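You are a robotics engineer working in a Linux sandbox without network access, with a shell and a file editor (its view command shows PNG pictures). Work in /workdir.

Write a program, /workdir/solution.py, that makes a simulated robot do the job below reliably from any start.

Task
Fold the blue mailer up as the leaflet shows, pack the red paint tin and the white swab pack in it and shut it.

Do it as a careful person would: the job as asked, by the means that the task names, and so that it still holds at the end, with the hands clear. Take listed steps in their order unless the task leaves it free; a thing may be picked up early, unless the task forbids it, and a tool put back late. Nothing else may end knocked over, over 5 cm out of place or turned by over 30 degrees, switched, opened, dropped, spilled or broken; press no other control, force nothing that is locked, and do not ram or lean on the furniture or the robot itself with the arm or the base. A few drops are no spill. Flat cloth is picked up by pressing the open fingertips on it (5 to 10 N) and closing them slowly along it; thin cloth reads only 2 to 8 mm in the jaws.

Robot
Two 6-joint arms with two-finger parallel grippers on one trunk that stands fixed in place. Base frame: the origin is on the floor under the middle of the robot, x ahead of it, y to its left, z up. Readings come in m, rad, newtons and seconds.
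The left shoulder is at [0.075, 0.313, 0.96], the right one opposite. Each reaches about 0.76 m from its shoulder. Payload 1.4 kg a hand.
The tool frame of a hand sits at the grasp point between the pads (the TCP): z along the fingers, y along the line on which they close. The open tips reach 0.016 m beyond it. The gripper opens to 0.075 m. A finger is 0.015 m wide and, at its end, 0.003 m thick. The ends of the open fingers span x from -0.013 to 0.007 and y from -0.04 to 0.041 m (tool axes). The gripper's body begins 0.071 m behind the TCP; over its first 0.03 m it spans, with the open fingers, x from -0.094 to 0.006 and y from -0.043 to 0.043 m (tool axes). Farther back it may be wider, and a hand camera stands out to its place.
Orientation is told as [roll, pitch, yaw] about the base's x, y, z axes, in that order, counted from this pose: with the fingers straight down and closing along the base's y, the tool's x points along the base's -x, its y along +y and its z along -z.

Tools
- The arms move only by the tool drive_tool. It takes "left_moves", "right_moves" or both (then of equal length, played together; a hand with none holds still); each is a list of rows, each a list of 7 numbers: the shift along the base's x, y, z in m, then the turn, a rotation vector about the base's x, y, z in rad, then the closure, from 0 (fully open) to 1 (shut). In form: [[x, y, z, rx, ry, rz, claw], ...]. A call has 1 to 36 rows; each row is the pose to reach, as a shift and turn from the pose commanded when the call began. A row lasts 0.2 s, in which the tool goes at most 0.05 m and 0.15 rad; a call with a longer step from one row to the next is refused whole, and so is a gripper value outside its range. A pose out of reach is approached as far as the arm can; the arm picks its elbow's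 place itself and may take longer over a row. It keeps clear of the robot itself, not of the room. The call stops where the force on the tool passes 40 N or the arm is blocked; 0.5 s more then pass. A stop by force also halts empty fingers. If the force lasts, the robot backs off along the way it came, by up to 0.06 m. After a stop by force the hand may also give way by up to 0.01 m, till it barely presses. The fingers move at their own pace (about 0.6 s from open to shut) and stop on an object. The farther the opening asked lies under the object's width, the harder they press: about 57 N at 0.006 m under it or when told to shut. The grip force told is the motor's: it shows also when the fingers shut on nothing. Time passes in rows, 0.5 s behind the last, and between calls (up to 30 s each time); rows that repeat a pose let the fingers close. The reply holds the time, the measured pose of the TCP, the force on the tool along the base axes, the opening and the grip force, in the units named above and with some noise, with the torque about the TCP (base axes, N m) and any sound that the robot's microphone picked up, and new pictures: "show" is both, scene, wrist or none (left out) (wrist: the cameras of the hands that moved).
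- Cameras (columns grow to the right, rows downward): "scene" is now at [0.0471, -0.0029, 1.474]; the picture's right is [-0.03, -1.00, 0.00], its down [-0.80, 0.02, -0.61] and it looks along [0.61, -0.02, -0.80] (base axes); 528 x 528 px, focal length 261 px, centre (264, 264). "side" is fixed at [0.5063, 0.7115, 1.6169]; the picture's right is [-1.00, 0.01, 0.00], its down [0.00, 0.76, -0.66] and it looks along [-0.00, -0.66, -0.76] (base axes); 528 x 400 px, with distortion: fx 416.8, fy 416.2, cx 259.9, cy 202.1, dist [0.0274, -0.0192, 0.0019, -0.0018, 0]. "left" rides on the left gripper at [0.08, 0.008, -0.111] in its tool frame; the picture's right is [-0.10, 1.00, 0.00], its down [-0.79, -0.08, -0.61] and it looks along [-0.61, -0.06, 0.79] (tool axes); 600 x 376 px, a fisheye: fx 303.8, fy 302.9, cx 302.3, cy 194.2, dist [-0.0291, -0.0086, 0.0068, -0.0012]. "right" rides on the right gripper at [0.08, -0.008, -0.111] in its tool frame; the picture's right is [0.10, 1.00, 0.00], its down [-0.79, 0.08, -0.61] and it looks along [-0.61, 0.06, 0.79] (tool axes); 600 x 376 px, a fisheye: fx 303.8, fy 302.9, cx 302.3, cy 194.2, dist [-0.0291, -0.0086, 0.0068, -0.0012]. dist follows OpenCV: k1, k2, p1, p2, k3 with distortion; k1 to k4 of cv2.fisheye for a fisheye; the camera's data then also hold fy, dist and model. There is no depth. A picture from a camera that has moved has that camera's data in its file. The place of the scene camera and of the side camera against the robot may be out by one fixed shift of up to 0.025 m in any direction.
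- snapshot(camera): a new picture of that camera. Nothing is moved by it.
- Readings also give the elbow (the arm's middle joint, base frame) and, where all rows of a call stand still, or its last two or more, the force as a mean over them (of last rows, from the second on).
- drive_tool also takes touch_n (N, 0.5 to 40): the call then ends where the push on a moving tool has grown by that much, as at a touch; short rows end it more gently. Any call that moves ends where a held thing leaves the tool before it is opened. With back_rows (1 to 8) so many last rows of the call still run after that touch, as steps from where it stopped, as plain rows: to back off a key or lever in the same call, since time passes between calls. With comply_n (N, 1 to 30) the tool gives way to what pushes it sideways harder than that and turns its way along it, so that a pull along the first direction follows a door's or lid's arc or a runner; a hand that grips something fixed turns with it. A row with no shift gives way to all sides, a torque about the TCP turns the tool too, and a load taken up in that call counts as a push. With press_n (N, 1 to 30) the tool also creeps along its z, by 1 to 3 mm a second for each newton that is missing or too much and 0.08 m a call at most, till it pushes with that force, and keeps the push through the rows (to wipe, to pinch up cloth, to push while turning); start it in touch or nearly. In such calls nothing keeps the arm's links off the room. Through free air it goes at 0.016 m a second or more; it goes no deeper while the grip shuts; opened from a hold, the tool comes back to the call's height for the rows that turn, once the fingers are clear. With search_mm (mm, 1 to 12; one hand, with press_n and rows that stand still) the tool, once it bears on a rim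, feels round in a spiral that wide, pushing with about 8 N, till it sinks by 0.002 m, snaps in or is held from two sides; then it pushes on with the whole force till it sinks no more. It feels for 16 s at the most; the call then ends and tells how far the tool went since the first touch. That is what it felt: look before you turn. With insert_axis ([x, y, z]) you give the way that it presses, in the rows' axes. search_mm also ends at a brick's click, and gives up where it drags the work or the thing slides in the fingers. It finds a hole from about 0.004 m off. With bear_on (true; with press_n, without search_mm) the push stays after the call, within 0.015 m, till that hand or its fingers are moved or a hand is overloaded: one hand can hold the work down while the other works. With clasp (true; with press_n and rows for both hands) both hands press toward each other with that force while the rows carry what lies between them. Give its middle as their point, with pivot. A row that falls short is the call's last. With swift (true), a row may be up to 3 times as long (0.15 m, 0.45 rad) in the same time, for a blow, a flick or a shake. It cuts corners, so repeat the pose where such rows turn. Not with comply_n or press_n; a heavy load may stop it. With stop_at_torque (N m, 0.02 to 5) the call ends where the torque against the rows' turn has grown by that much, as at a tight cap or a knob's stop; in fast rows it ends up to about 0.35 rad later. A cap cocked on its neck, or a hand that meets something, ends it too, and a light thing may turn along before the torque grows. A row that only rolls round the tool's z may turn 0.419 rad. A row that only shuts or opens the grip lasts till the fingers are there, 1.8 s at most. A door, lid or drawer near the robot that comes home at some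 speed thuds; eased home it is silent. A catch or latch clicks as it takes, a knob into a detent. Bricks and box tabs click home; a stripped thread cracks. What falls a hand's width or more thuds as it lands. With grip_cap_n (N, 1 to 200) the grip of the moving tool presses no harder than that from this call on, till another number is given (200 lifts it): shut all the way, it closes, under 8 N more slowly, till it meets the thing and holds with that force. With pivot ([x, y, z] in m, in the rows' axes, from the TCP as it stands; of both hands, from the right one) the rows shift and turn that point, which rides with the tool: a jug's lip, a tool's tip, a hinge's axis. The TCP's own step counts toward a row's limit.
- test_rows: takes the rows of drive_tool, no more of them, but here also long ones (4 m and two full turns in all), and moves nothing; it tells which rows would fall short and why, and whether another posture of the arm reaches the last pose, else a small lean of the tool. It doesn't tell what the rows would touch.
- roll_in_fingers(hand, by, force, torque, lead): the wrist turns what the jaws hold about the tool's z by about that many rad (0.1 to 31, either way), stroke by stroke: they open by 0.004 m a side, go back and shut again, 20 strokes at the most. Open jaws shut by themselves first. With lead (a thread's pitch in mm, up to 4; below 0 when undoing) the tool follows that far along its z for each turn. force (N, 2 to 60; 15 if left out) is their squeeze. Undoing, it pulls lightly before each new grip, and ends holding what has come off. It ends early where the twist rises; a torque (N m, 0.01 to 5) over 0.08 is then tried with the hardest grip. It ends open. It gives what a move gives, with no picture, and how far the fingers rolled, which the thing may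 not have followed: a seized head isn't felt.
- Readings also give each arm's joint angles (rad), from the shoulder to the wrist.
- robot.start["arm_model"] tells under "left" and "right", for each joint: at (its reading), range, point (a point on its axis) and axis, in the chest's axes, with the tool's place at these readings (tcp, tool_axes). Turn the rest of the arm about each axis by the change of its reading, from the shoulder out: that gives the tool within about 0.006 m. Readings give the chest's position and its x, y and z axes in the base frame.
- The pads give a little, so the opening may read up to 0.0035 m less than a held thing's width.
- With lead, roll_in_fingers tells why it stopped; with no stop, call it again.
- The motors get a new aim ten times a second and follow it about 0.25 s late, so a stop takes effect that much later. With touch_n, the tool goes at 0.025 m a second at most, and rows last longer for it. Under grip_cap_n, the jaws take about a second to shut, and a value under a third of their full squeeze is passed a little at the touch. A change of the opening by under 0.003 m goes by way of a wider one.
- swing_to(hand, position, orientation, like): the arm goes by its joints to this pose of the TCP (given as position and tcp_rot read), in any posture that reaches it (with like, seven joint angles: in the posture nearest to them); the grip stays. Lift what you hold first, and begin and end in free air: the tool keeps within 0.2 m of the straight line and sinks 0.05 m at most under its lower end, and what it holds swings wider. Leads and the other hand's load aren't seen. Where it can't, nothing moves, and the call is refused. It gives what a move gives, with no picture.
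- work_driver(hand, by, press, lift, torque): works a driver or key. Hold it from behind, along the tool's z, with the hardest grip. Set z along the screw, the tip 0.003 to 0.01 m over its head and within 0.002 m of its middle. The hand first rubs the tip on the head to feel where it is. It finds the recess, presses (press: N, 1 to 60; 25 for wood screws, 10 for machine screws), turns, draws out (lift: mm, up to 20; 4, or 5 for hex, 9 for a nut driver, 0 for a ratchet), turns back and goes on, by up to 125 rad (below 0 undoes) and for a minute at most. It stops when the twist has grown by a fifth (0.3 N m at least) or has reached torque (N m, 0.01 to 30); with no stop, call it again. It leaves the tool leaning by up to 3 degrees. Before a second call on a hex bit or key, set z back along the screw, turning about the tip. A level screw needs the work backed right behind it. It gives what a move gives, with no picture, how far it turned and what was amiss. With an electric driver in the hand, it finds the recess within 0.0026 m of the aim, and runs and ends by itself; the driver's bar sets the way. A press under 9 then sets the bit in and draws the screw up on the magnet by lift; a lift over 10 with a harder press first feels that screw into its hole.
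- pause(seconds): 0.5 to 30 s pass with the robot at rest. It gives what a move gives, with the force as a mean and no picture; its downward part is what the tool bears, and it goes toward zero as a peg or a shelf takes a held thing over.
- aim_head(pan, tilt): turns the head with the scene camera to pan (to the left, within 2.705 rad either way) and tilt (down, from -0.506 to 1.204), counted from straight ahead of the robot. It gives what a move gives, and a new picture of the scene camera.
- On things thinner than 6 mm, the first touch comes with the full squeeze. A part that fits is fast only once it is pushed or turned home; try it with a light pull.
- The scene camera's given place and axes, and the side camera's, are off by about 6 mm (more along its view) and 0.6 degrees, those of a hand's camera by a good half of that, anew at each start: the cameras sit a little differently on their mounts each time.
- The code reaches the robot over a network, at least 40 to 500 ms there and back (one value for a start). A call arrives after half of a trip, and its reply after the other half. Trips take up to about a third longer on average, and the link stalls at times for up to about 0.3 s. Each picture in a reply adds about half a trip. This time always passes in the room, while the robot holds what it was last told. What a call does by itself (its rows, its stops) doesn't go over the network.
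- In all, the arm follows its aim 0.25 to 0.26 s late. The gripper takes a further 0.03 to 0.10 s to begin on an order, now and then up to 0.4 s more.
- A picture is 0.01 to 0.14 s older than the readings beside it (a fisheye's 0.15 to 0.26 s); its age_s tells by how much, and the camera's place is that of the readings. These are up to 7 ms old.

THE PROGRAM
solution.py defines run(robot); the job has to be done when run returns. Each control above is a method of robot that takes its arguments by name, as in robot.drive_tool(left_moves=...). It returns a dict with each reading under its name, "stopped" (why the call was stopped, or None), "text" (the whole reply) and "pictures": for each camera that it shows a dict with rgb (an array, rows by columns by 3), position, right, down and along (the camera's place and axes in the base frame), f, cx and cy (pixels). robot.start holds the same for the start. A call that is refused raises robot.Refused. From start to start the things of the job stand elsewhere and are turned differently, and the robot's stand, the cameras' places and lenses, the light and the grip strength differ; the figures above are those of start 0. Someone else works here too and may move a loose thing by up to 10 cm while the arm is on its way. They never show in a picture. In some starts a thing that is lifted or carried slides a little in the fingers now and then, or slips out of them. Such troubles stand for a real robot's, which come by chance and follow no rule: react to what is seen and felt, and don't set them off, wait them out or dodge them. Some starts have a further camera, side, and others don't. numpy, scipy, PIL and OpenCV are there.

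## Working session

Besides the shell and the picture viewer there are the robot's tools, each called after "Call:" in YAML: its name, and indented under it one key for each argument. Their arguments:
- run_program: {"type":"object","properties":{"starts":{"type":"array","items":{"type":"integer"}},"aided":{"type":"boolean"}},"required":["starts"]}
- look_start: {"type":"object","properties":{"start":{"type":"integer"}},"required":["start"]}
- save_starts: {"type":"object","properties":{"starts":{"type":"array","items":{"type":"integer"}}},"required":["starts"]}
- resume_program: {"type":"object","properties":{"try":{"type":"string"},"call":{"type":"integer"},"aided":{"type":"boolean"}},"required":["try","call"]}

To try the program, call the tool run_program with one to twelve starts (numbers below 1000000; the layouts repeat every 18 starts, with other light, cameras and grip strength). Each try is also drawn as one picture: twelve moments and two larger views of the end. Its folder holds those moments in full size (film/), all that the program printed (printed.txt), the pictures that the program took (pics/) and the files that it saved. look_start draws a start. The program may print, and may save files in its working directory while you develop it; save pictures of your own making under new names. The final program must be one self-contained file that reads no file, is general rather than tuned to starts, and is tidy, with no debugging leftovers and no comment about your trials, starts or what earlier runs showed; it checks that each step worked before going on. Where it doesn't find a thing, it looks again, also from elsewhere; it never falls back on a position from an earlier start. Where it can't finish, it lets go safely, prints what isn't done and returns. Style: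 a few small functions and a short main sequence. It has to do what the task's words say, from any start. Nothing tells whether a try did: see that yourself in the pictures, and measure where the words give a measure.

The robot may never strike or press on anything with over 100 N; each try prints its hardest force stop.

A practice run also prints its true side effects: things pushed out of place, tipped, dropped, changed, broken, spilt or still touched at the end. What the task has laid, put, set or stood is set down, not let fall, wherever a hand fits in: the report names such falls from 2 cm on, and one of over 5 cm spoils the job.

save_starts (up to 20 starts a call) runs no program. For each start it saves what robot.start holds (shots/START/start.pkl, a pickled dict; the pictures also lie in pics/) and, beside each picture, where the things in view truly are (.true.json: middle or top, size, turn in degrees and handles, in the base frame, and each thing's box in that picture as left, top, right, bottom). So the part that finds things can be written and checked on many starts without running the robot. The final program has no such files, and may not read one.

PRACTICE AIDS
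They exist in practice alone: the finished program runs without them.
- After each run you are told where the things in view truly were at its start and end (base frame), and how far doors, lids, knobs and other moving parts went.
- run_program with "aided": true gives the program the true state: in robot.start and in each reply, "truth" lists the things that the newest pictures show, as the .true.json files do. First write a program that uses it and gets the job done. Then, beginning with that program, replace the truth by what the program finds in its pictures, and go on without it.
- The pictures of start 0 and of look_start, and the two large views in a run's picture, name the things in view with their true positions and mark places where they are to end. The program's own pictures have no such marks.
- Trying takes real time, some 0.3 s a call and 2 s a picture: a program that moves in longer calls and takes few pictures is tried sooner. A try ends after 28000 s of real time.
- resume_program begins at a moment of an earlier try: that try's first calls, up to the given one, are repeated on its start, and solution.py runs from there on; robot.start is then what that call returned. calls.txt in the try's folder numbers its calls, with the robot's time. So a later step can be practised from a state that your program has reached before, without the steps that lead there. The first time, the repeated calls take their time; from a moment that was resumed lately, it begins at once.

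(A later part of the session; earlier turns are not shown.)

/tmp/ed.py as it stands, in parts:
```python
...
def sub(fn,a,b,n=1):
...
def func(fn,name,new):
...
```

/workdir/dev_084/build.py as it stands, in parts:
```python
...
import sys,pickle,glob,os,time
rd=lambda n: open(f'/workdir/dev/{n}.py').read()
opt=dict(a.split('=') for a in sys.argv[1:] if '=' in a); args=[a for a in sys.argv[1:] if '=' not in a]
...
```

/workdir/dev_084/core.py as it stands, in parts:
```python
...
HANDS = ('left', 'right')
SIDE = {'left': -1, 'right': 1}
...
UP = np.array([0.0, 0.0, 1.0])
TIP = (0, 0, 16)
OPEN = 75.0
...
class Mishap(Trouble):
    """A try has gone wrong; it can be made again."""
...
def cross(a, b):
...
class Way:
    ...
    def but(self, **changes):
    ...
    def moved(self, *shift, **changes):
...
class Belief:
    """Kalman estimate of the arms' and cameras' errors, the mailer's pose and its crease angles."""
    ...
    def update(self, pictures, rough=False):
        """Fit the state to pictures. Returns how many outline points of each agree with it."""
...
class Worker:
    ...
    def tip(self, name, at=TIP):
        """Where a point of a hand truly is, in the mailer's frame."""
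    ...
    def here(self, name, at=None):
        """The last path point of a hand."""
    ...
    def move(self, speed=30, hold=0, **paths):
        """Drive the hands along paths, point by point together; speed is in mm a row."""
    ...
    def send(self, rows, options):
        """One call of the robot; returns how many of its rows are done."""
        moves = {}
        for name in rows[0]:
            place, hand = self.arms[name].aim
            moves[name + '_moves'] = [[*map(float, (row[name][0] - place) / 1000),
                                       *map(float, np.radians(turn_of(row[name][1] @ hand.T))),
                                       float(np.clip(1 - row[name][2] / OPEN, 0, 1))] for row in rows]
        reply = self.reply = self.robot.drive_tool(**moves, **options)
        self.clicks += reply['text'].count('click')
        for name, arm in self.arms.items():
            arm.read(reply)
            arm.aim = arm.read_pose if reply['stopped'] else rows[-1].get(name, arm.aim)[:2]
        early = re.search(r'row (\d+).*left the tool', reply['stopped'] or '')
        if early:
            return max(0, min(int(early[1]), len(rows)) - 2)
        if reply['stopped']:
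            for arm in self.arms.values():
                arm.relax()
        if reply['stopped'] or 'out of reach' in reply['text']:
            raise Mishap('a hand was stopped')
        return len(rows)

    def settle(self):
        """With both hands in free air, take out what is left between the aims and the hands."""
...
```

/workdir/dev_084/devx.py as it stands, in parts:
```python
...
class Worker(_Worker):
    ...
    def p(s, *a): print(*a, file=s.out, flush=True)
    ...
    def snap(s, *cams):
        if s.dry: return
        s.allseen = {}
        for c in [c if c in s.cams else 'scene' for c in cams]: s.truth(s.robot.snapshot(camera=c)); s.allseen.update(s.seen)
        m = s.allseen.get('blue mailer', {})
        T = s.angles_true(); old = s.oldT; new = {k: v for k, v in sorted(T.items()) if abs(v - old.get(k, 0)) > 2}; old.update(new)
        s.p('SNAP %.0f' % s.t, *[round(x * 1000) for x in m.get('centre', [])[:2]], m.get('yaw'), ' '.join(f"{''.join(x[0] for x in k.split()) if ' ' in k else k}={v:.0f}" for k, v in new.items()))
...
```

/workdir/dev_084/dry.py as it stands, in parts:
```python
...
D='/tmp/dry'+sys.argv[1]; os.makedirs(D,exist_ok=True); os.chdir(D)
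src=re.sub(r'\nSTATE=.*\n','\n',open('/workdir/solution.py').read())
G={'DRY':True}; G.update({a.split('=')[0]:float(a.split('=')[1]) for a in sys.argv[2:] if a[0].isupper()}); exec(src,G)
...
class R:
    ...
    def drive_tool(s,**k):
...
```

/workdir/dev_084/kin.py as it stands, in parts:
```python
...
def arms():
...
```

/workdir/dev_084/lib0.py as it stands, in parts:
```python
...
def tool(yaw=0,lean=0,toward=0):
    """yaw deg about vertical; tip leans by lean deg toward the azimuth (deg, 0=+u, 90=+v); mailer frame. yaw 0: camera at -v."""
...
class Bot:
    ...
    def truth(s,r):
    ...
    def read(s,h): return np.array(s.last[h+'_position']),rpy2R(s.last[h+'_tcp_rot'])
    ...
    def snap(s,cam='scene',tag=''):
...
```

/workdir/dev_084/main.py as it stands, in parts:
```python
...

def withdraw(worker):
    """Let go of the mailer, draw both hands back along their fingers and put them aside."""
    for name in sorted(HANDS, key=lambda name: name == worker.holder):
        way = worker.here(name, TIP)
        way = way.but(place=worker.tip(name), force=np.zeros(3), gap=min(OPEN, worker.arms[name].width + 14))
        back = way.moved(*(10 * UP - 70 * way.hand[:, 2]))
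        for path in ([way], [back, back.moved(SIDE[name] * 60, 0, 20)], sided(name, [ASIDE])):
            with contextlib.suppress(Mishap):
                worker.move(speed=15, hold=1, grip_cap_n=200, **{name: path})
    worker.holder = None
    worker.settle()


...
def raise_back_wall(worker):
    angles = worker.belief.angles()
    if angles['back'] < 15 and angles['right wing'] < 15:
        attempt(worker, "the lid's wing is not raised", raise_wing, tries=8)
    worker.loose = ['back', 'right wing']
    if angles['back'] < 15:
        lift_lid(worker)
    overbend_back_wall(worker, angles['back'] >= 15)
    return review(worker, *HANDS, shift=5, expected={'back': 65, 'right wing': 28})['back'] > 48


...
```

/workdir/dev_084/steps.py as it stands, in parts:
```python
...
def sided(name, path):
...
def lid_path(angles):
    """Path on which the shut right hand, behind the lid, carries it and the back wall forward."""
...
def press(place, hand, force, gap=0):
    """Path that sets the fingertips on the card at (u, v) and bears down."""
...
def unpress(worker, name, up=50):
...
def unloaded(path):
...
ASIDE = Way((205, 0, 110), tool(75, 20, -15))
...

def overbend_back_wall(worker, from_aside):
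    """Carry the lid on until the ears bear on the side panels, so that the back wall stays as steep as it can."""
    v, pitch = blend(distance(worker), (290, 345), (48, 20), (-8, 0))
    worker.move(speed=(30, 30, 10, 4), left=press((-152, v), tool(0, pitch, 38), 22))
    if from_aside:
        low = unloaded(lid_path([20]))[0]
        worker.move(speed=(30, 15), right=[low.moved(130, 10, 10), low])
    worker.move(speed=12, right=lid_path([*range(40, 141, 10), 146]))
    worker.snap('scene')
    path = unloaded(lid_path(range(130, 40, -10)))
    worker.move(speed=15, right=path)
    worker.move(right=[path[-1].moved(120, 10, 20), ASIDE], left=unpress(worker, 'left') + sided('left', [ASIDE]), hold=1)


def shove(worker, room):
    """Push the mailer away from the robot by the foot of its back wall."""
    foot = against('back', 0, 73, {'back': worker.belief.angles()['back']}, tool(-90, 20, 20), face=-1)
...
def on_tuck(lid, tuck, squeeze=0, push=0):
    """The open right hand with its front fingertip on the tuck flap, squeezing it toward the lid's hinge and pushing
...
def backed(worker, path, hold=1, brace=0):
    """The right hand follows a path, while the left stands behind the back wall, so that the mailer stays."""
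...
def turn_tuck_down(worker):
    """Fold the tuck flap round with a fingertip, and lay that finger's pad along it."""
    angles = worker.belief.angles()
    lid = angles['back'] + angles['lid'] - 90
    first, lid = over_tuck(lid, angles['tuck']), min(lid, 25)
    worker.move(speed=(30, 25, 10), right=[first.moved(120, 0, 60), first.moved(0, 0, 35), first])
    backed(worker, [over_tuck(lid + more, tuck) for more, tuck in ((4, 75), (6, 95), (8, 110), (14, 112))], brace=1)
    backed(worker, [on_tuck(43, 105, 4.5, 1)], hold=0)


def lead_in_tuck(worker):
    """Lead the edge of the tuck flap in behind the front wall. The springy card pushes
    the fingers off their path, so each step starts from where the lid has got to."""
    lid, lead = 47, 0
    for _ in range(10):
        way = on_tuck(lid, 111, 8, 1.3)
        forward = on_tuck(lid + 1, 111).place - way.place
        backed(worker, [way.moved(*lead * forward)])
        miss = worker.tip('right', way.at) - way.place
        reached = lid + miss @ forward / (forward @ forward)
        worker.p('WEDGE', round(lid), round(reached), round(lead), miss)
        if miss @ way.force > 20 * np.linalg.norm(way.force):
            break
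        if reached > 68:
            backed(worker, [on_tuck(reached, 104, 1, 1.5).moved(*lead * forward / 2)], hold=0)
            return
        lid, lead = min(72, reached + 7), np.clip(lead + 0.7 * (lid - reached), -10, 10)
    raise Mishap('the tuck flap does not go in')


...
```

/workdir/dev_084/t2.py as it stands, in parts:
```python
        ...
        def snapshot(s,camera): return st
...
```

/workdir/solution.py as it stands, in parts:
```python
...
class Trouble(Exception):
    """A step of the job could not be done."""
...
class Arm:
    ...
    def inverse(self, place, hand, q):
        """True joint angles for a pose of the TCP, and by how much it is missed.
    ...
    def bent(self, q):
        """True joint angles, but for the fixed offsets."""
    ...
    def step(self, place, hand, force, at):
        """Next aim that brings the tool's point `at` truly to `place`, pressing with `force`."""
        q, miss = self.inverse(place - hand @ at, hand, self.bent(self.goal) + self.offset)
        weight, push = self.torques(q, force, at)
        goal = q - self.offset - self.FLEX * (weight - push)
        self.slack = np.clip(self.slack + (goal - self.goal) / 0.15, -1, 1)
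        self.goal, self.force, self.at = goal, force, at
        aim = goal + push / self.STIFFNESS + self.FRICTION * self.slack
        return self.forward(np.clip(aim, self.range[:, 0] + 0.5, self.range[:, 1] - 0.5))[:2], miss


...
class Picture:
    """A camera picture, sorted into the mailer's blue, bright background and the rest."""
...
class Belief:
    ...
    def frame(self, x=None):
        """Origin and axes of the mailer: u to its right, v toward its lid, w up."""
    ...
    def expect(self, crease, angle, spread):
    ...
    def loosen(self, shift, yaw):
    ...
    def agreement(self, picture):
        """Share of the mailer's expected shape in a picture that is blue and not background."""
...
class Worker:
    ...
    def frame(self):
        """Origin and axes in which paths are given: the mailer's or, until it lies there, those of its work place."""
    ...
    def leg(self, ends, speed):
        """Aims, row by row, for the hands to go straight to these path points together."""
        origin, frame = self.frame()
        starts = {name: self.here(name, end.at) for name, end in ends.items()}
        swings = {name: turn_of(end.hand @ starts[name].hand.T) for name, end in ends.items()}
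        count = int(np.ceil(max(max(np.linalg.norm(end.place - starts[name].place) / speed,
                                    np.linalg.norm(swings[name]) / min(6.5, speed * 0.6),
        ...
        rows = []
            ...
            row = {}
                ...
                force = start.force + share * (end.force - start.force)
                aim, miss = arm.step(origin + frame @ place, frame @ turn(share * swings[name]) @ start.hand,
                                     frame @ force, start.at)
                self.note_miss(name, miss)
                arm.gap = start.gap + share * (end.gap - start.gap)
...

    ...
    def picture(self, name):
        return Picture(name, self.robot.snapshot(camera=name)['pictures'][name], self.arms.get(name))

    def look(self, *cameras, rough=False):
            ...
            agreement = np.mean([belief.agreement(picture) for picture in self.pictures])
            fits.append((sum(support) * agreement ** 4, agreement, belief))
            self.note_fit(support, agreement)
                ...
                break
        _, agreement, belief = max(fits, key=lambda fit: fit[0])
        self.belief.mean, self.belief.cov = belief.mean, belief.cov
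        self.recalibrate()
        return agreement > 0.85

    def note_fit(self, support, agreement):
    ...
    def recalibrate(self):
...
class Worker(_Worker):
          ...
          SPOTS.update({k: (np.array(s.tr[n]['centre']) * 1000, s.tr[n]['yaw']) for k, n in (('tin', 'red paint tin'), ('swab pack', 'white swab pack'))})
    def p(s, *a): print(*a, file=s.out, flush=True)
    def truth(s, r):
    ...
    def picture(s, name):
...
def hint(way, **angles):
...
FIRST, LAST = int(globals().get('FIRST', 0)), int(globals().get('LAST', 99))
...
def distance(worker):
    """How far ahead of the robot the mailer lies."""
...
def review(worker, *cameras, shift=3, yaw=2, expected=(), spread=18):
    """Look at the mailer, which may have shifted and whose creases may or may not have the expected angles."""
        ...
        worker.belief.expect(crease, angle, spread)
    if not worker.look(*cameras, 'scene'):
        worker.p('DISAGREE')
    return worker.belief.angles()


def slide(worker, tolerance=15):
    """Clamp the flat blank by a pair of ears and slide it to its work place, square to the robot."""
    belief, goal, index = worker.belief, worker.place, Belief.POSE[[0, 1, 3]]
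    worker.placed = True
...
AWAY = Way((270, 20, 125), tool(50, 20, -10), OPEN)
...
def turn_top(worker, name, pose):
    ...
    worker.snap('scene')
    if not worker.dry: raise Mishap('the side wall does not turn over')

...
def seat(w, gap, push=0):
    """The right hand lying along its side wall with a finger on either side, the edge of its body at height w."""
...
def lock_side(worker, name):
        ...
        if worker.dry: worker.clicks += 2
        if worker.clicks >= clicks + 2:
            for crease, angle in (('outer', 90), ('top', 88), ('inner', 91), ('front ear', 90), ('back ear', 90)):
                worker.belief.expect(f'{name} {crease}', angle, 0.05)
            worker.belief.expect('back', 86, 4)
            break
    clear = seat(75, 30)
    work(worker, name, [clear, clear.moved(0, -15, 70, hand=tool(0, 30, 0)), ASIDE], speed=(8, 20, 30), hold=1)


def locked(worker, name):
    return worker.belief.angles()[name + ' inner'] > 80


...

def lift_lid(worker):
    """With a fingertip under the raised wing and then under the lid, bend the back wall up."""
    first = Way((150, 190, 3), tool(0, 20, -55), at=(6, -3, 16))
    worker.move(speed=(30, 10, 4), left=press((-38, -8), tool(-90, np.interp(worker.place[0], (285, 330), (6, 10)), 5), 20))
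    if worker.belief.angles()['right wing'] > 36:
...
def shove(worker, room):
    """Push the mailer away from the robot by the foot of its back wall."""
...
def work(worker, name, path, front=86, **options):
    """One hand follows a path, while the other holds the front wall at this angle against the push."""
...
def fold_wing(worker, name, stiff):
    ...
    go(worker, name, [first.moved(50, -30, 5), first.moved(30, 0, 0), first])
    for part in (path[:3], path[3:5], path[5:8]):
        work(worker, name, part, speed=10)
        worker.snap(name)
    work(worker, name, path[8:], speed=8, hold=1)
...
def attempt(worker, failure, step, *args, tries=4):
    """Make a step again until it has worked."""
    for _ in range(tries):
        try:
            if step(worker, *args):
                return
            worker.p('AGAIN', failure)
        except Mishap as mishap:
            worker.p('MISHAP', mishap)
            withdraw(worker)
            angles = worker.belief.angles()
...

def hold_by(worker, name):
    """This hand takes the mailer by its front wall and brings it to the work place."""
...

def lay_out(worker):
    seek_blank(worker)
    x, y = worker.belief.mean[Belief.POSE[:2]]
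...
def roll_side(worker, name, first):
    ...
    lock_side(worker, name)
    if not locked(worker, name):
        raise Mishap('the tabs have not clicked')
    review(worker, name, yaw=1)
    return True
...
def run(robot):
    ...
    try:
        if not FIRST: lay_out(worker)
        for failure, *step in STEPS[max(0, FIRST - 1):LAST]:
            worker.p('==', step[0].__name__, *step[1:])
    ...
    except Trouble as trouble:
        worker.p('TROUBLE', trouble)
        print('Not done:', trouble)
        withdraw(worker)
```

```bash
cd /workdir; cat /tmp/ed.py; cat > /tmp/e1.py <<'E'
exec(open('/tmp/ed.py').read())
sub(S,"""    backed(worker, [on_tuck(43, 105, 4.5, 1)], hold=0)""","""    backed(worker, [on_tuck(43, 105, 4.5, 2.5)], hold=0)""")
func(S,'lead_in_tuck','''def lead_in_tuck(worker):
    """Lead the edge of the tuck flap in behind the front wall, with the lid bearing on the rear fingertip.
    The springy card pushes the fingers off their path, so each step starts from where the lid has got to."""
    lid, lead = 47, 0
    for _ in range(10):
        way = on_tuck(lid, 111, 8, 3.8)
        forward = on_tuck(lid + 1, 111).place - way.place
        backed(worker, [way.moved(*lead * forward)])
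        miss = worker.tip('right', way.at) - way.place
        reached = lid + miss @ forward / (forward @ forward)
        worker.p('WEDGE', round(lid), round(reached), round(lead), miss)
        if miss @ cross([1, 0, 0], forward) > 20 * np.linalg.norm(forward):
            break
        if reached > 71:
            backed(worker, [on_tuck(reached, 104, 1, 1.5).moved(*lead * forward / 2)], hold=0)
            return
        lid, lead = min(74, max(reached, lid - 3) + 7), np.clip(lead + 0.7 * (lid - reached), 0, 8)
    raise Mishap('the tuck flap does not go in')
''')
func(S,'overbend_back_wall','''def overbend_back_wall(worker, from_aside):
    """Carry the lid on until the ears bear on the side panels, so that the back wall stays as steep as it can.
    The left hand holds a side panel down; near the robot's trunk it does so farther back."""
    x, y = worker.belief.mean[Belief.POSE[:2]]
    cramped = np.interp(x, (320, 345), (1, 0)) * np.interp(y, (-110, -60), (1, 0))
    v = 20 + max(np.clip(300 - x, 0, 22), 11 * cramped)
    worker.move(speed=(30, 30, 10, 4), left=press((-152, v), tool(0, -3 * cramped, 38), 22))
    if from_aside:
        low = unloaded(lid_path([20]))[0]
        worker.move(speed=(30, 15), right=[low.moved(130, 10, 10), low])
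    worker.move(speed=12, right=lid_path([*range(40, 141, 10), 146]))
    worker.snap('scene')
    path = unloaded(lid_path(range(130, 40, -10)))
    worker.move(speed=15, right=path)
    worker.move(right=[path[-1].moved(120, 10, 20), ASIDE], left=unpress(worker, 'left') + sided('left', [ASIDE]), hold=1)
''')
func(M,'withdraw','''def withdraw(worker):
    """Draw both hands back along their fingers and put them aside, the one that steadies the mailer last."""
    for name in sorted(HANDS[::-1], key=lambda name: name == worker.holder):
        way = worker.here(name, TIP)
        way = way.but(place=worker.tip(name), force=np.zeros(3), gap=min(OPEN, worker.arms[name].width + 14))
        back = way.moved(*(10 * UP - 70 * way.hand[:, 2]))
        for path in ([way], [back, back.moved(SIDE[name] * 60, 0, 20)], sided(name, [ASIDE])):
            with contextlib.suppress(Mishap):
                worker.move(speed=15, hold=1, grip_cap_n=200, **{name: path})
    worker.holder = None
    worker.settle()
''')
sub(C,"""        reply = self.reply = self.robot.drive_tool(**moves, **options)
        self.clicks += reply['text'].count('click')
""","""        reply = self.reply = self.robot.drive_tool(**moves, **options)
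        self.clicks += reply['text'].count('click')
""")
sub(X,"""        for c in [c if c in s.cams else 'scene' for c in cams]: s.truth(s.robot.snapshot(camera=c)); s.allseen.update(s.seen)""",
"""        for c in [c if c in s.cams else 'scene' for c in cams]:
            r = s.robot.snapshot(camera=c); s.truth(r); s.allseen.update(s.seen)
            if 'click' in r['text']: s.clicks += r['text'].count('click'); s.p('   >> click in snapshot')""")
E
python3 /tmp/e1.py; python3 - <<'E'
import numpy as np
f=np.array([0,-.7,-.7]); print(np.cross([1,0,0],f))
E
python3 dev/build.py main 084_start59 609 084_start40 546 FIRST=13 GUARD=30; grep -n "60[5-9]\.\|61[0-2]\." runs/084_start59/calls.txt;  grep -n " 54[4-9]\.\| 55[0-2]\." runs/084_start40/calls.txt; cat /tmp/cl.py | head -40
```

```text
import re
def sub(fn,a,b,n=1):
    s=open(fn).read(); assert s.count(a)>=1,(fn,a); open(fn,'w').write(s.replace(a,b) if n==0 else s.replace(a,b,n))
def func(fn,name,new):
    s=open(fn).read(); m=re.search(r'^def %s\(.*?(?=^\n\n(?:def |[A-Z_]+ =|class |# )|^\ndef |\Z)'%name,s,re.S|re.M); assert m,name
    open(fn,'w').write(s[:m.start()]+new.strip('\n')+'\n'+s[m.end():])
S='/workdir/dev/steps.py'; M='/workdir/dev/main.py'; C='/workdir/dev/core.py'; X='/workdir/dev/devx.py'
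[ 0.   0.7 -0.7]
084_start59 608.9 ['318 608.9 s drive_tool']
084_start40 545.5 ['295 545.5 s drive_tool']
318:318 608.9 s drive_tool
319:319 609.1 s snapshot
320:320 609.4 s snapshot
295:295 545.5 s drive_tool
296:296 545.7 s snapshot
297:297 546.0 s snapshot
298:298 552.1 s drive_tool
import pickle,numpy as np,re,itertools
from scipy.spatial import cKDTree
exec(open('/workdir/dev/core.py').read()); HINT={}; hint=lambda w,**k:w
exec(open('/workdir/dev/steps.py').read())
src=open('/workdir/dev/dry.py').read(); exec(src[src.index('def cloud'):src.index('def panel_dist')])
np.set_printoptions(precision=0,suppress=True,linewidth=200)
st=pickle.load(open('/workdir/shots/12/start.pkl','rb')); A={h:Arm(h,st) for h in HANDS}
def world(way,x,y):
    f=turn(-90*UP); return np.array([x,y,740])+f@(way.place-way.hand@way.at),f@way.hand
def pts(way): return {k:v@way.hand.T+way.place-way.hand@way.at for k,v in cloud(way.gap).items()}
def ik(h,way,x,y):
    a=A[h]; q,m=a.inverse(*world(way,x,y),a.goal); q,m=a.inverse(*world(way,x,y),q); mar=np.minimum(q-a.range[:,0],a.range[:,1]-q); mar[2]=q[2]-45; return m,mar.min(),mar.argmin()
for rt in (-15,-25,-32):
  R=[on_tuck(l,111).but(hand=turn([l-69,0,0])@tool(90,0,rt)) for l in (48,60,72)]; F=on_tuck(22,50).but(hand=R[0].hand)
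  print('right tilt',rt,[('%.0f %.0f j%d'%ik('right',w,380,y)) for w in (F,R[0]) for y in (0,-65)])
  for L in ((25,-15,-60),(25,-15,-68),(0,-15,-65),(45,-15,-65),(60,-15,-65),(-15,-15,-65),(25,-8,-68),(0,-10,-70),(80,-15,-65)):
    B=mirrored(against('back',0,110,{'back':90},tool(*L))); P=pts(B); out=[]
    for w in R:
        Q=pts(w); out.append(min((round(cKDTree(P[a]).query(Q[b])[0].min()),a,b) for a in P for b in Q))
    print('  ',L,out,[('%.0f %.0f j%d'%ik('left',B,380,y)) for y in (0,-65)],'low',min(v[:,2].min() for v in P.values()).round(),B.place)
```

Call:
resume_program:
  try: "084_start40"
  call: 297
  aided: true

```text
start 40: the program ran to its end; ended at 593 s after 38 calls; force stops 0; side effects: none; picture: runs/085_start40/film.png
truly, at the start (base frame, m): blue mailer middle [0.381, -0.094, 0.741], turned -108.0 degrees; red paint tin middle [0.504, 0.193, 0.749], turned -19.0 degrees; blue mailer inside top [0.385, -0.095, 0.743], turned -108.0 degrees; white swab pack middle [0.539, -0.479, 0.75], turned 26.0 degrees; blue mailer right outer wall middle [0.341, -0.218, 0.741], turned to -0.0 degrees (shut 90.0, open 0.0); blue mailer right wall top middle [0.33, -0.253, 0.741], turned to 0.0 degrees (shut 90.0, open 0.0); blue mailer right front ear middle [0.258, -0.181, 0.741], turned to -0.0 degrees (shut 90.0, open 0.0); blue mailer right inner wall middle [0.319, -0.286, 0.741], turned to 0.0 degrees (shut 90.0, open 0.0); blue mailer right back ear middle [0.43, -0.237, 0.741], turned to 0.0 degrees (shut 90.0, open 0.0); blue mailer front wall middle [0.295, -0.066, 0.741], turned to 0.0 degrees (shut 90.0, open 0.0); blue mailer back wall middle [0.469, -0.122, 0.741], turned to -0.0 degrees (shut 90.0, open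 0.0); blue mailer right lid wing middle [0.52, -0.256, 0.741], turned to 0.0 degrees (shut 90.0, open 0.0); blue mailer lid middle [0.554, -0.15, 0.741], turned to -0.0 degrees (shut 90.0, open 0.0); blue mailer left front ear middle [0.333, 0.049, 0.741], turned to -0.0 degrees (shut 90.0, open 0.0); blue mailer left outer wall middle [0.422, 0.031, 0.741], turned to -0.0 degrees (shut 90.0, open 0.0); blue mailer left back ear middle [0.505, -0.006, 0.741], turned to 0.0 degrees (shut 90.0, open 0.0)
truly, at the end (base frame, m): blue mailer middle [0.335, -0.055, 0.741], turned -93.0 degrees; red paint tin middle [0.339, -0.047, 0.752], turned -94.0 degrees; blue mailer inside top [0.339, -0.055, 0.743], turned -93.0 degrees; white swab pack middle [0.337, -0.064, 0.772], turned 87.0 degrees; blue mailer right back ear middle [0.364, -0.152, 0.774], turned to 89.5 degrees (shut 90.0, open 0.0); blue mailer left wall top middle [0.341, 0.04, 0.807], turned to 88.3 degrees (shut 90.0, open 0.0); blue mailer right wall top middle [0.33, -0.15, 0.807], turned to 87.9 degrees (shut 90.0, open 0.0); blue mailer left back ear middle [0.376, 0.038, 0.774], turned to 89.5 degrees (shut 90.0, open 0.0); blue mailer left outer wall middle [0.341, 0.043, 0.774], turned to 89.5 degrees (shut 90.0, open 0.0); blue mailer right outer wall middle [0.33, -0.153, 0.774], turned to 89.5 degrees (shut 90.0, open 0.0); blue mailer left lid wing middle [0.347, 0.032, 0.78], turned to 89.7 degrees (shut 90.0, open 0.0); blue mailer right lid wing middle [0.336, -0.142, 0.78], turned to 90.5 degrees (shut 90.0, open 0.0); blue mailer left inner wall middle [0.341, 0.036, 0.775], turned to 91.0 degrees (shut 90.0, open 0.0); blue mailer right inner wall middle [0.33, -0.146, 0.775], turned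 to 91.4 degrees (shut 90.0, open 0.0); blue mailer left front ear middle [0.305, 0.042, 0.775], turned to 89.5 degrees (shut 90.0, open 0.0); blue mailer right front ear middle [0.294, -0.148, 0.775], turned to 89.5 degrees (shut 90.0, open 0.0)
truly, parts that move: blue mailer right outer wall turns from 90 (shut) to 0 (open) degrees: -0 at the start, -0 to 90.6 on the way, 89.5 at the end; blue mailer right wall top turns from 90 (shut) to 0 (open) degrees: 0 at the start, 0 to 90 on the way, 87.9 at the end; blue mailer right front ear turns from 90 (shut) to 0 (open) degrees: -0 at the start, -0 to 170.9 on the way, 89.5 at the end; blue mailer right inner wall turns from 90 (shut) to 0 (open) degrees: 0 at the start, 0 to 110.8 on the way, 91.4 at the end; blue mailer right back ear turns from 90 (shut) to 0 (open) degrees: 0 at the start, -4.7 to 167.5 on the way, 89.5 at the end; blue mailer front wall turns from 90 (shut) to 0 (open) degrees: 0 at the start, 0 to 90.2 on the way, 84 at the end; blue mailer back wall turns from 90 (shut) to 0 (open) degrees: -0 at the start, -0 to 138.9 on the way, 86.3 at the end; blue mailer right lid wing turns from 90 (shut) to 0 (open) degrees: 0 at the start, -12.7 to 168.7 on the way, 90.5 at the end
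```

Call:
resume_program:
  try: "084_start59"
  call: 320
  aided: true

```text
start 59: the program crashed; ended at 616 s after 2 calls; force stops 2, the hardest at 44 N; side effects: kit box back is still touched; picture: runs/086_start59/film.png
truly, at the start (base frame, m): blue mailer middle [0.426, -0.192, 0.741], turned -102.0 degrees; red paint tin middle [0.59, 0.192, 0.749], turned -26.0 degrees; blue mailer inside top [0.43, -0.193, 0.743], turned -102.0 degrees; white swab pack middle [0.512, -0.47, 0.75], turned -49.0 degrees; blue mailer right inner wall middle [0.383, -0.39, 0.741], turned to 0.0 degrees (shut 90.0, open 0.0); blue mailer right wall top middle [0.391, -0.355, 0.741], turned to 0.0 degrees (shut 90.0, open 0.0); blue mailer right front ear middle [0.312, -0.291, 0.741], turned to -0.0 degrees (shut 90.0, open 0.0); blue mailer right outer wall middle [0.398, -0.32, 0.741], turned to -0.0 degrees (shut 90.0, open 0.0); measuring jug middle [0.67, 0.55, 0.982], turned 100.0 degrees; sponge middle [0.55, 0.71, 0.926]; blue mailer right back ear middle [0.488, -0.33, 0.741], turned to 0.0 degrees (shut 90.0, open 0.0)
truly, at the end (base frame, m): blue mailer middle [0.375, -0.063, 0.741], turned -92.0 degrees; red paint tin middle [0.377, -0.059, 0.752], turned -93.0 degrees; blue mailer inside top [0.379, -0.063, 0.743], turned -92.0 degrees; white swab pack middle [0.367, -0.06, 0.772], turned 88.0 degrees; blue mailer back wall middle [0.437, -0.065, 0.774], turned to 84.9 degrees (shut 90.0, open 0.0); blue mailer lid middle [0.418, -0.064, 0.859], turned to 27.7 degrees (shut 90.0, open 0.0); blue mailer left back ear middle [0.414, 0.031, 0.775], turned to 89.5 degrees (shut 90.0, open 0.0); blue mailer left inner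 wall middle [0.378, 0.028, 0.775], turned to 90.8 degrees (shut 90.0, open 0.0); blue mailer left lid wing middle [0.398, 0.023, 0.851], turned to 90.4 degrees (shut 90.0, open 0.0); blue mailer left wall top middle [0.378, 0.032, 0.807], turned to 88.5 degrees (shut 90.0, open 0.0); blue mailer left outer wall middle [0.378, 0.035, 0.774], turned to 89.5 degrees (shut 90.0, open 0.0); blue mailer right back ear middle [0.408, -0.159, 0.775], turned to 89.5 degrees (shut 90.0, open 0.0); blue mailer right wall top middle [0.372, -0.158, 0.807], turned to 87.2 degrees (shut 90.0, open 0.0); blue mailer left front ear middle [0.342, 0.033, 0.775], turned to 89.5 degrees (shut 90.0, open 0.0); blue mailer right lid wing middle [0.393, -0.15, 0.85], turned to 90.6 degrees (shut 90.0, open 0.0); blue mailer right inner wall middle [0.373, -0.154, 0.775], turned to 92.1 degrees (shut 90.0, open 0.0)
truly, parts that move: blue mailer right inner wall turns from 90 (shut) to 0 (open) degrees: 0 at the start, 0 to 107.3 on the way, 92.1 at the end; blue mailer right wall top turns from 90 (shut) to 0 (open) degrees: 0 at the start, 0 to 90.4 on the way, 87.2 at the end; blue mailer right front ear turns from 90 (shut) to 0 (open) degrees: -0 at the start, -1.9 to 168.3 on the way, 89.5 at the end; blue mailer right outer wall turns from 90 (shut) to 0 (open) degrees: -0 at the start, -0 to 90.4 on the way, 89.5 at the end; blue mailer right back ear turns from 90 (shut) to 0 (open) degrees: 0 at the start, -5.1 to 170.9 on the way, 89.5 at the end; blue mailer left inner wall turns from 90 (shut) to 0 (open) degrees: 0 at the start, 0 to 110.5 on the way, 90.8 at the end; blue mailer left front ear turns from 90 (shut) to 0 (open) degrees: -0 at the start, -2.1 to 163 on the way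, 89.5 at the end; blue mailer front wall turns from 90 (shut) to 0 (open) degrees: 0 at the start, 0 to 90 on the way, 84 at the end
Not done: wall clock
Traceback (most recent call last):
  File "solution.py", line 1887, in run
    attempt(worker, failure, *step)
    ~~~~~~~^^^^^^^^^^^^^^^^^^^^^^^^
  File "solution.py", line 1702, in attempt
    if step(worker, *args):
       ~~~~^^^^^^^^^^^^^^^
  File "solution.py", line 1860, in shut
    shut_lid(worker)
    ~~~~~~~~^^^^^^^^
  File "solution.py", line 1492, in shut_lid
    go(worker, 'left', [*BEHIND, BACKSTOP], speed=(30, 25, 20, 8))
    ~~^^^^^^^^^^^^^^^^^^^^^^^^^^^^^^^^^^^^^^^^^^^^^^^^^^^^^^^^^^^^
  File "solution.py", line 1036, in go
    worker.move(**{name: sided(name, path)}, **options)
    ~~~~~~~~~~~^^^^^^^^^^^^^^^^^^^^^^^^^^^^^^^^^^^^^^^^
  File "solution.py", line 531, in move
    self.play(rows + [{}] * hold, options)
    ~~~~~~~~~^^^^^^^^^^^^^^^^^^^^^^^^^^^^^
  File "solution.py", line 549, in play
    done = self.send(fine[:36], options)
  File "solution.py", line 722, in send
    if time.time() > globals().get('GUARD', 1e12): raise Trouble('wall clock')
                                                   ^^^^^^^^^^^^^^^^^^^^^^^^^^^
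<run_path>.Trouble: wall clock

During handling of the above exception, another exception occurred:

Traceback (most recent call last):
  File "solution.py", line 1891, in run
    withdraw(worker)
    ~~~~~~~~^^^^^^^^
  File "solution.py", line 1693, in withdraw
    worker.move(speed=15, hold=1, grip_cap_n=200, **{name: path})
    ~~~~~~~~~~~^^^^^^^^^^^^^^^^^^^^^^^^^^^^^^^^^^^^^^^^^^^^^^^^^^
  File "solution.py", line 531, in move
    self.play(rows + [{}] * hold, options)
    ~~~~~~~~~^^^^^^^^^^^^^^^^^^^^^^^^^^^^^
  File "solution.py", line 549, in play
    done = self.send(fine[:36], options)
  File "solution.py", line 722, in send
    if time.time() > globals().get('GUARD', 1e12): raise Trouble('wall clock')
                                                   ^^^^^^^^^^^^^^^^^^^^^^^^^^^
<run_path>.Trouble: wall clock
```

```bash
cd /workdir; ls -d runs/08[56]*; for d in runs/08[56]*; do grep -v '^t=' $d/out.txt | cut -c1-150; done; python3 /tmp/sh.py '085*' '086*' | cut -c1-150
```

```text
runs/085_start40
runs/086_start59
== shut
SNAP 558 371 -55 -91.0 back=86 lbe=90 lfe=90 li=91 lo=90 lt=88 lw=90 lid=41 rbe=90 rt=88 rw=91 tuck=87
SNAP 562 371 -55 -91.0 front=84 lid=46 tuck=93
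SNAP 564 371 -55 -91.0 lid=49 ri=91 tuck=111
WEDGE 47 46 0 [0.4 2.5 0.2]
SNAP 566 371 -55 -91.0 lid=56
WEDGE 53 53 1 [ 0.8  2.4 -0.9]
SNAP 568 371 -56 -91.0 lid=62
WEDGE 60 60 1 [ 0.7  3.  -0.1]
SNAP 570 371 -56 -91.0 lid=68
WEDGE 67 66 1 [2.1 4.1 0.5]
SNAP 571 372 -57 -90.0 lid=75 rfe=90 ro=90
WEDGE 73 73 1 [ 3.3  4.1 -0.4]
SNAP 573 372 -57 -90.0 tuck=108
SNAP 577 335 -55 -93.0 lid=71 tuck=94
SNAP 580 335 -55 -93.0 lid=96 tuck=83
LOOK 591 lrs [152,154,190]0.93 [342. -58. -94.] T 335 -55 -93.0 
SNAP 591 335 -55 -93.0 
== shut
TROUBLE wall clock
### 085*
b86 l41 t87  rear a=35 off=32  front s=31 off=0 gap 75 pitch 7 F [-0.7  2.4 -2.2]
b86 l46 t93  rear a=67 off=2  front s=28 off=1 gap 75 pitch -23 F [ 0.   3.6 -4.7]
b86 l49 t111  rear a=77 off=2  front s=27 off=0 gap 75 pitch -22 F [-0.5  5.6 -9.6]
b86 l56 t111  rear a=77 off=2  front s=27 off=0 gap 75 pitch -16 F [-0.4  6.1 -9.1]
b86 l62 t111  rear a=77 off=2  front s=28 off=-0 gap 75 pitch -9 F [-0.6  7.3 -8.5]
b86 l68 t111  rear a=78 off=2  front s=28 off=-1 gap 75 pitch -2 F [-1.5  8.5 -9.6]
b86 l75 t111  rear a=78 off=2  front s=28 off=-0 gap 75 pitch 4 F [-1.6  9.4 -8.2]
b86 l75 t108  rear a=74 off=2  front s=27 off=2 gap 75 pitch 5 F [-1.1  1.3 -4.2]
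b86 l71 t94  rear a=55 off=2  front s=26 off=13 gap 75 pitch 1 F [-0.  -1.8 -1.6]
b86 l96 t83  rear a=58 off=3  front s=-4 off=16 gap 74 pitch 1 F [ 0.1 -1.5 -7.2]
### 086*
```

```bash
cd /workdir; cat > /tmp/e2.py <<'E'
exec(open('/tmp/ed.py').read())
sub(C,"""        return Picture(name, self.robot.snapshot(camera=name)['pictures'][name], self.arms.get(name))
""","""        reply = self.robot.snapshot(camera=name)
        self.clicks += reply['text'].count('click')
        return Picture(name, reply['pictures'][name], self.arms.get(name))
""")
sub(C,"""        that has been moved. Returns whether they agree.\"\"\"""","""        that has been moved. Returns whether they show the mailer.\"\"\"""")
sub(C,"""        _, agreement, belief = max(fits, key=lambda fit: fit[0])
        self.belief.mean, self.belief.cov = belief.mean, belief.cov
        self.recalibrate()
        return agreement > 0.85
""","""        _, support, belief = max(fits, key=lambda fit: fit[0])
        if support < 40 * len(cameras):
            return False
        self.belief.mean, self.belief.cov = belief.mean, belief.cov
        self.recalibrate()
        return True
""")
sub(C,"fits.append((sum(support) * agreement ** 4, agreement, belief))","fits.append((sum(support) * agreement ** 4, sum(support), belief))")
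sub(S,"""    if not worker.look(*cameras, 'scene'):
        worker.p('DISAGREE')
    return""","""    if not worker.look(*cameras, 'scene'):
        free = [name for name in HANDS if name != worker.holder]
        worker.move(**{name: sided(name, [AWAY]) for name in free}, hold=1)
        worker.belief.loosen(30, 10)
        if not worker.look(*free, 'scene'):
            raise Trouble('the mailer is not to be seen')
        worker.move(**{name: sided(name, [ASIDE]) for name in free}, hold=1)
    return""")
sub(S,"""        if worker.clicks >= clicks + 2:
            for crease, angle in (('outer', 90), ('top', 88), ('inner', 91), ('front ear', 90), ('back ear', 90)):
                worker.belief.expect(f'{name} {crease}', angle, 0.05)
            worker.belief.expect('back', 86, 4)
            break
    clear = seat(75, 30)
    work(worker, name, [clear, clear.moved(0, -15, 70, hand=tool(0, 30, 0)), ASIDE], speed=(8, 20, 30), hold=1)
""","""        if worker.clicks >= clicks + 2:
            break
    clear = seat(75, 30)
    work(worker, name, [clear, clear.moved(0, -15, 70, hand=tool(0, 30, 0)), ASIDE], speed=(8, 20, 30), hold=1)
    if worker.clicks < clicks + 2:
        angles = review(worker, name, expected={f'{name} {crease}': 72 for crease in ('outer', 'top', 'inner')})
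        if angles[name + ' outer'] < 80 or angles[name + ' top'] < 60:
            raise Trouble(f'the {name} side wall has sprung open')
    for crease, angle in (('outer', 90), ('top', 88), ('inner', 91), ('front ear', 90), ('back ear', 90)):
        worker.belief.expect(f'{name} {crease}', angle, 0.05)
    worker.belief.expect('back', 86, 4)
""")
sub(S,"""press it until both its tabs click.\"\"\"""","""press it until both its tabs click.
    If they are not heard, see whether it stays rolled.\"\"\"""")
sub(M,"""    if not locked(worker, name):
        raise Mishap('the tabs have not clicked')
""","")
sub(M,"""        lift_lid(worker)
    overbend""","""        lift_lid(worker)
    elif distance(worker) < 270:
        shove(worker, 290 - distance(worker))
    overbend""")
sub(M,"""    for _ in range(tries):
        try:
            if step(worker, *args):
                return
            worker.p('AGAIN', failure)
        except Mishap as mishap:
            worker.p('MISHAP', mishap)
""","""    for _ in range(tries):
        try:
            if step(worker, *args):
                return
            print('Not yet:', failure)
        except Mishap as mishap:
            print('Not yet:', mishap)
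""")
sub(M,"""        worker.p('TROUBLE', trouble)
""","")
sub(M,'''def hold_by(worker, name):''','''def hold_by(worker, name):''')
sub(X,"    def p(s, *a): print(*a, file=s.out, flush=True)","    def p(s, *a): print(*a, flush=True, file=s.out)")
E
python3 /tmp/e2.py
cat > dev/final.py <<'E'
# python3 dev/final.py [log] -> solution.py (tidy; with `log`, a logging wrapper is appended)
import re,sys
rd=lambda n: open(f'/workdir/dev/{n}.py').read()
src=rd('core')+rd('steps')+'\n'+rd('main')
src=src.replace("        if not FIRST: lay_out(worker)\n","        lay_out(worker)\n").replace("STEPS[max(0, FIRST - 1):LAST]","STEPS")
src=src.replace("    if not worker.dry: raise","    raise")
src=re.sub(r"    def note_(miss|fit)\(.*\n        pass\n\n","",src)
src=''.join(l for l in src.splitlines(True) if not re.match(r"\s*(worker\.p\(|worker\.snap\(|if worker\.dry|self\.note_|key = tuple\(np\.round)",l))
while 'hint(' in src:
    i=src.index('hint('); depth=0; first=None
    for j in range(i+4,len(src)):
        depth+=(src[j] in '([{')-(src[j] in ')]}')
        if src[j]==',' and depth==1 and first is None: first=j
        if depth==0: break
    src=src[:i]+src[i+5:first]+src[j+1:]
src=src.replace("aim, miss = arm.step(origin","aim = arm.step(origin").replace("\n                                     frame @ force, start.at)","\n                               frame @ force, start.at)")
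src=src.replace("q, miss = self.inverse(place - hand @ at, hand, self.bent(self.goal) + self.offset)","q, _ = self.inverse(place - hand @ at, hand, self.bent(self.goal) + self.offset)").replace("- 0.5))[:2], miss","- 0.5))[:2]")
src=src.replace("    for part in (path[:3], path[3:5], path[5:8]):\n        work(worker, name, part, speed=10)\n","    for part in (path[:3], path[3:5], path[5:8]):\n        work(worker, name, part, speed=10)\n")
src='"""Fold the blue mailer, pack the paint tin and the swab pack in it and shut it. Units: mm, degrees, N."""\n'+src
open('/workdir/final_solution.py','w').write(src)
open('/workdir/solution.py','w').write(src+(rd('wrap') if 'log' in sys.argv else ''))
E
cat > dev/wrap.py <<'E'


# ---- logging wrapper (makes no robot call of its own)
import time, builtins
cv2.setNumThreads(1); T0 = time.time(); OUT = open('out.txt', 'w')
def log(*a): builtins.print(*a, file=OUT, flush=True)
def print(*a): builtins.print(*a); log('!!', *a)
_Worker, _attempt, _find_item = Worker, attempt, find_item
fmt = lambda v: ','.join('%.0f' % x for x in v)
class Worker(_Worker):
    def send(s, rows, options):
        try: return _Worker.send(s, rows, options)
        finally:
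            r = s.reply; fr = s.frame()[1]; line = f"t={r['time']:.1f}/{time.time() - T0:.0f} {sys._getframe(3).f_code.co_name}<{sys._getframe(4).f_code.co_name}"
            for h in rows[0]:
                w = s.here(h); line += f" {h[0].upper()} {fmt(s.tip(h, w.at))} e {fmt(s.tip(h, w.at) - w.place)} F {fmt(-np.array(r[h + '_contact_force']) @ fr)} w{s.arms[h].width:.1f}"
            log(line)
            extra = [l[:200] for l in r['text'].split('\n') if l and not l.startswith(('left_', 'right_', 'time', 'chest', 'head', 'stops so far', 'left joints', 'right joints', 'stopped in'))]
            if extra or r['stopped']: log('   >>', (r['stopped'] or '')[:120], extra)
    def look(s, *cams, **kw):
        old = s.belief.angles(); ok = _Worker.look(s, *cams, **kw)
        log('LOOK %.0f' % s.reply['time'], ''.join(c[0] for c in cams), ok, fmt([100 * s.belief.agreement(p) for p in s.pictures]), 'at', fmt(s.belief.mean[Belief.POSE[[0, 1, 3]]]), ' '.join(f"{''.join(x[0] for x in k.split()) if ' ' in k else k}={v:.0f}" for k, v in s.belief.angles().items() if abs(v - old[k]) > 1))
        return ok
def attempt(worker, failure, step, *args, **kw):
    log('==', step.__name__, *args); return _attempt(worker, failure, step, *args, **kw)
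def find_item(worker, picture, item, *a):
    spot = _find_item(worker, picture, item, *a); log('ITEM', item, picture.name, spot and fmt(spot)); return spot
import sys
E
python3 dev/final.py; python3 -m pyflakes solution.py 2>&1 | head; python3 -c "import ast;ast.parse(open('solution.py').read())"; grep -n 'worker\.p\|snap(\|dry\|HINT\|hint\|FIRST\|note_' solution.py; wc -l solution.py; awk 'length>130' solution.py | wc -l
python3 - <<'E'
import ast,re
s=open('/workdir/solution.py').read(); t=ast.parse(s)
for n in ast.walk(t):
    if isinstance(n,ast.FunctionDef) and len(re.findall(r'\b'+n.name+r'\b',s))<2: print('unused',n.name)
for n in t.body:
    if isinstance(n,ast.Assign):
        for x in ast.walk(n.targets[0]):
            if isinstance(x,ast.Name) and len(re.findall(r'\b'+x.id+r'\b',s))<2: print('unused',x.id)
E
cat dev/dry.py | head -50
python3 - <<'E'
import glob,re
m=[]
for d in sorted(glob.glob('/workdir/runs/08[1-4]_start*')):
    for l in open(d+'/out.txt'):
        if l.startswith('LOOK'):
            f=re.findall(r'\[(\d+(?:,\d+)*)\]([01]\.\d\d)',l)
            if f:
                b=max(f,key=lambda x:sum(eval(x[0]+','))*float(x[1])**4); v=eval(b[0]+','); m.append((sum(v)/len(v),d[-11:],l[:50].strip()))
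m.sort(); print(*[x for x in m if 20<x[0]][:14],sep='\n')
E
```

```text
python3.13: No module named pyflakes
616:    belief, picture = worker.belief, worker.picture('scene')
702:        for picture in worker.pictures:
782:    belief, goal, index = worker.belief, worker.place, Belief.POSE[[0, 1, 3]]
783:    worker.placed = True
1113:    worker.move(speed=(30, 10, 4), left=press((-38, -8), tool(-90, np.interp(worker.place[0], (285, 330), (6, 10)), 5), 20))
1200:    worker.holder, worker.pinch = name, Way((worker.tip(name) - shift) @ rot, rot.T @ hand)
1206:    return Way(rot @ worker.pinch.place + shift, rot @ worker.pinch.hand, 0, force)
1213:    belief, pinch, (place, hand) = worker.belief, worker.pinch, worker.arms[worker.holder].pose()
1225:    worker.belief.mean[Belief.POSE[[0, 1, 3]]] = *worker.place, -90
1447:            spot = find_item(worker, worker.picture(camera), item)
1477:            guess, spot = spot, find_item(worker, worker.picture(name), item)
1605:    worker.place = np.clip(350, x - 70, x), np.clip(y, -115, 0)
1646:    worker.place = max(366, worker.place[0]), worker.place[1]
1700:    x, y = worker.place
1701:    worker.place = max(380, x), min(0, y + 50)
1757 solution.py
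5
unused outer_tip
unused run
# kinematic dry run: python3 dev/dry.py START [x=350] [v] [c]   (x= forces canonical pose; c = clearances)
import sys,pickle,json,os,re,numpy as np,cv2
D='/tmp/dry'+sys.argv[1]; os.makedirs(D,exist_ok=True); os.chdir(D)
src=re.sub(r'\nSTATE=.*\n','\n',open('/workdir/solution.py').read())
G={'DRY':True}; G.update({a.split('=')[0]:float(a.split('=')[1]) for a in sys.argv[2:] if a[0].isupper()}); exec(src,G)
Rot,turn,DOWN=G['Rotation'],G['turn'],G['DOWN']
opt=dict((a.split('=')+[1])[:2] for a in sys.argv[2:])
def cloud(gap):
    Z=np.arange(16,-72,-4.); zs=[-80,-55,-37,-12,16]; P={}
    pts=[(x,s*(gap/2+y),z) for z in Z for x in np.linspace(6,np.interp(z,zs,[-94,-94,-55,-30,-9]),3+int((16-z)/6)) for y in (0,np.interp(z,zs,[27,27,17,8,3])) for s in (-1,1)]
    pts=np.array(pts); P['tip']=pts[pts[:,2]>-5]; P['finger']=pts[pts[:,2]<=-5]
    box=lambda x,y,z,d=8: np.array([(a,b,c) for a in np.linspace(*x,2+int((x[1]-x[0])/d)) for b in np.linspace(*y,2+int((y[1]-y[0])/d)) for c in np.linspace(*z,2+int((z[1]-z[0])/d)) if a in x or b in y or c in z])
    P['body']=np.r_[box((-94,6),(-50,50),(-101,-71)),box((-80,-8),(-36,36),(-230,-101),12)]
    P['cam']=np.r_[box((62,100),(-26,26),(-140,-102)),box((-8,62),(-15,15),(-128,-108))]
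    return P
def panel_dist(pts,angles):
    out={'table':pts[:,2].min()}
    for name,(rot,shift) in G['panel_frames'](angles).items():
        q=(pts-shift)@rot; poly=np.array(G['PANELS'][name][3],np.float32); near=q[np.abs(q[:,2])<12]
        near=near[((near[:,:2]>poly.min(0)-12)&(near[:,:2]<poly.max(0)+12)).all(1)]
        if len(near):
            d=np.array([-cv2.pointPolygonTest(poly,(float(a),float(b)),True) for a,b,_ in near]); v=np.hypot(np.maximum(d,0),near[:,2])-1.5
            ins=near[d<0,2]
            out[name]=-min(ins.max(),-ins.min())-1.5 if len(ins) and ins.max()>0>ins.min() else v.min()
    return out
class R:
    class Refused(Exception): pass
    def __init__(s,n):
        s.start=pickle.load(open(f'/workdir/shots/{n}/start.pkl','rb'))
        s.T=json.load(open(f'/workdir/shots/{n}/pics/000_scene.true.json')); s.start['truth']=s.T; s.t=0
    def rep(s):
        r=dict(time=s.t,text='',stopped=None,truth=s.T)
        for h,a in s.w.arms.items():
            p,Q=a.forward(a.goal)[:2]
            r.update({h+'_position':p/1000,h+'_tcp_rot':Rot.from_matrix(Q@DOWN).as_euler('xyz'),h+'_width':max(a.gap,3)/1000,h+'_contact_force':[0,0,0],h+'_joint angles':np.radians(np.insert(a.goal,2,0))})
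        return r
    def drive_tool(s,**k):
        s.t+=0.2*len(k.get('left_moves',k.get('right_moves')))+0.8
        return s.rep()
    def pause(s,seconds): s.t+=seconds; return s.rep()
W=G['Worker']; init=W.__init__
def i2(s,robot):
    init(s,robot); robot.w=s; m=s.tr['blue mailer']
    s.belief.mean[G['Belief'].POSE]=(float(opt['x']),float(opt.get('y',0)),740,float(opt.get('yaw',-90))) if 'x' in opt else (m['centre'][0]*1000,m['centre'][1]*1000,740,m['yaw'])
W.__init__=i2
leg=W.leg
def leg2(s,ends,speed):
    from scipy.spatial import cKDTree
    a0={**s.belief.angles(),**getattr(s,'held',{})}; a1=s.belief.angles(); s.held={}
    for h,e in ends.items():
(20.333333333333332, '084_start56', 'LOOK 144 lrs [0,0,61]0.80 [0,0,30]0.83 [261.   5.')
(29.0, '/081_start2', 'LOOK 639 lrs [0,0,37]0.05 [0,0,87]0.10 [769. 240.')
(29.666666666666668, '081_start28', 'LOOK 599 lrs [0,6,2]0.54 [7,2,80]0.72 [ 260. -162.')
(49.333333333333336, '084_start44', 'LOOK 225 lrs [47,33,68]0.94 [ 303.    1. -106.] T')
(61.666666666666664, '084_start44', 'LOOK 214 lrs [39,25,121]0.95 [ 284.    2. -106.] T')
(68.0, '084_start63', 'LOOK 169 lrs [44,27,133]0.95 [ 228.   23. -114.] T')
(73.0, '/081_start2', 'LOOK 460 rs [87,59]0.92 [422.  11. -65.] T 408 -32')
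(79.33333333333333, '083_start45', 'LOOK 192 lrs [153,26,59]0.83 [136,28,61]0.83 [342.')
(92.0, '083_start46', 'LOOK 239 lrs [102,80,94]0.81 [100,79,93]0.81 [361.')
(96.0, '083_start45', 'LOOK 243 lrs [138,55,87]0.84 [136,59,93]0.84 [327.')
(97.5, '081_start27', 'LOOK 22 lr [98,97]0.99 [ 275.   27. -127.] T 291 2')
(99.0, '081_start33', 'LOOK 16 lr [107,91]0.99 [287. -60. -54.] T 284 -54')
(99.5, '082_start33', 'LOOK 17 lr [108,91]0.99 [287. -60. -54.] T 284 -54')
(100.0, '/082_start6', 'LOOK 20 lr [119,81]0.99 [387.  62. -82.] T 393 61')
```

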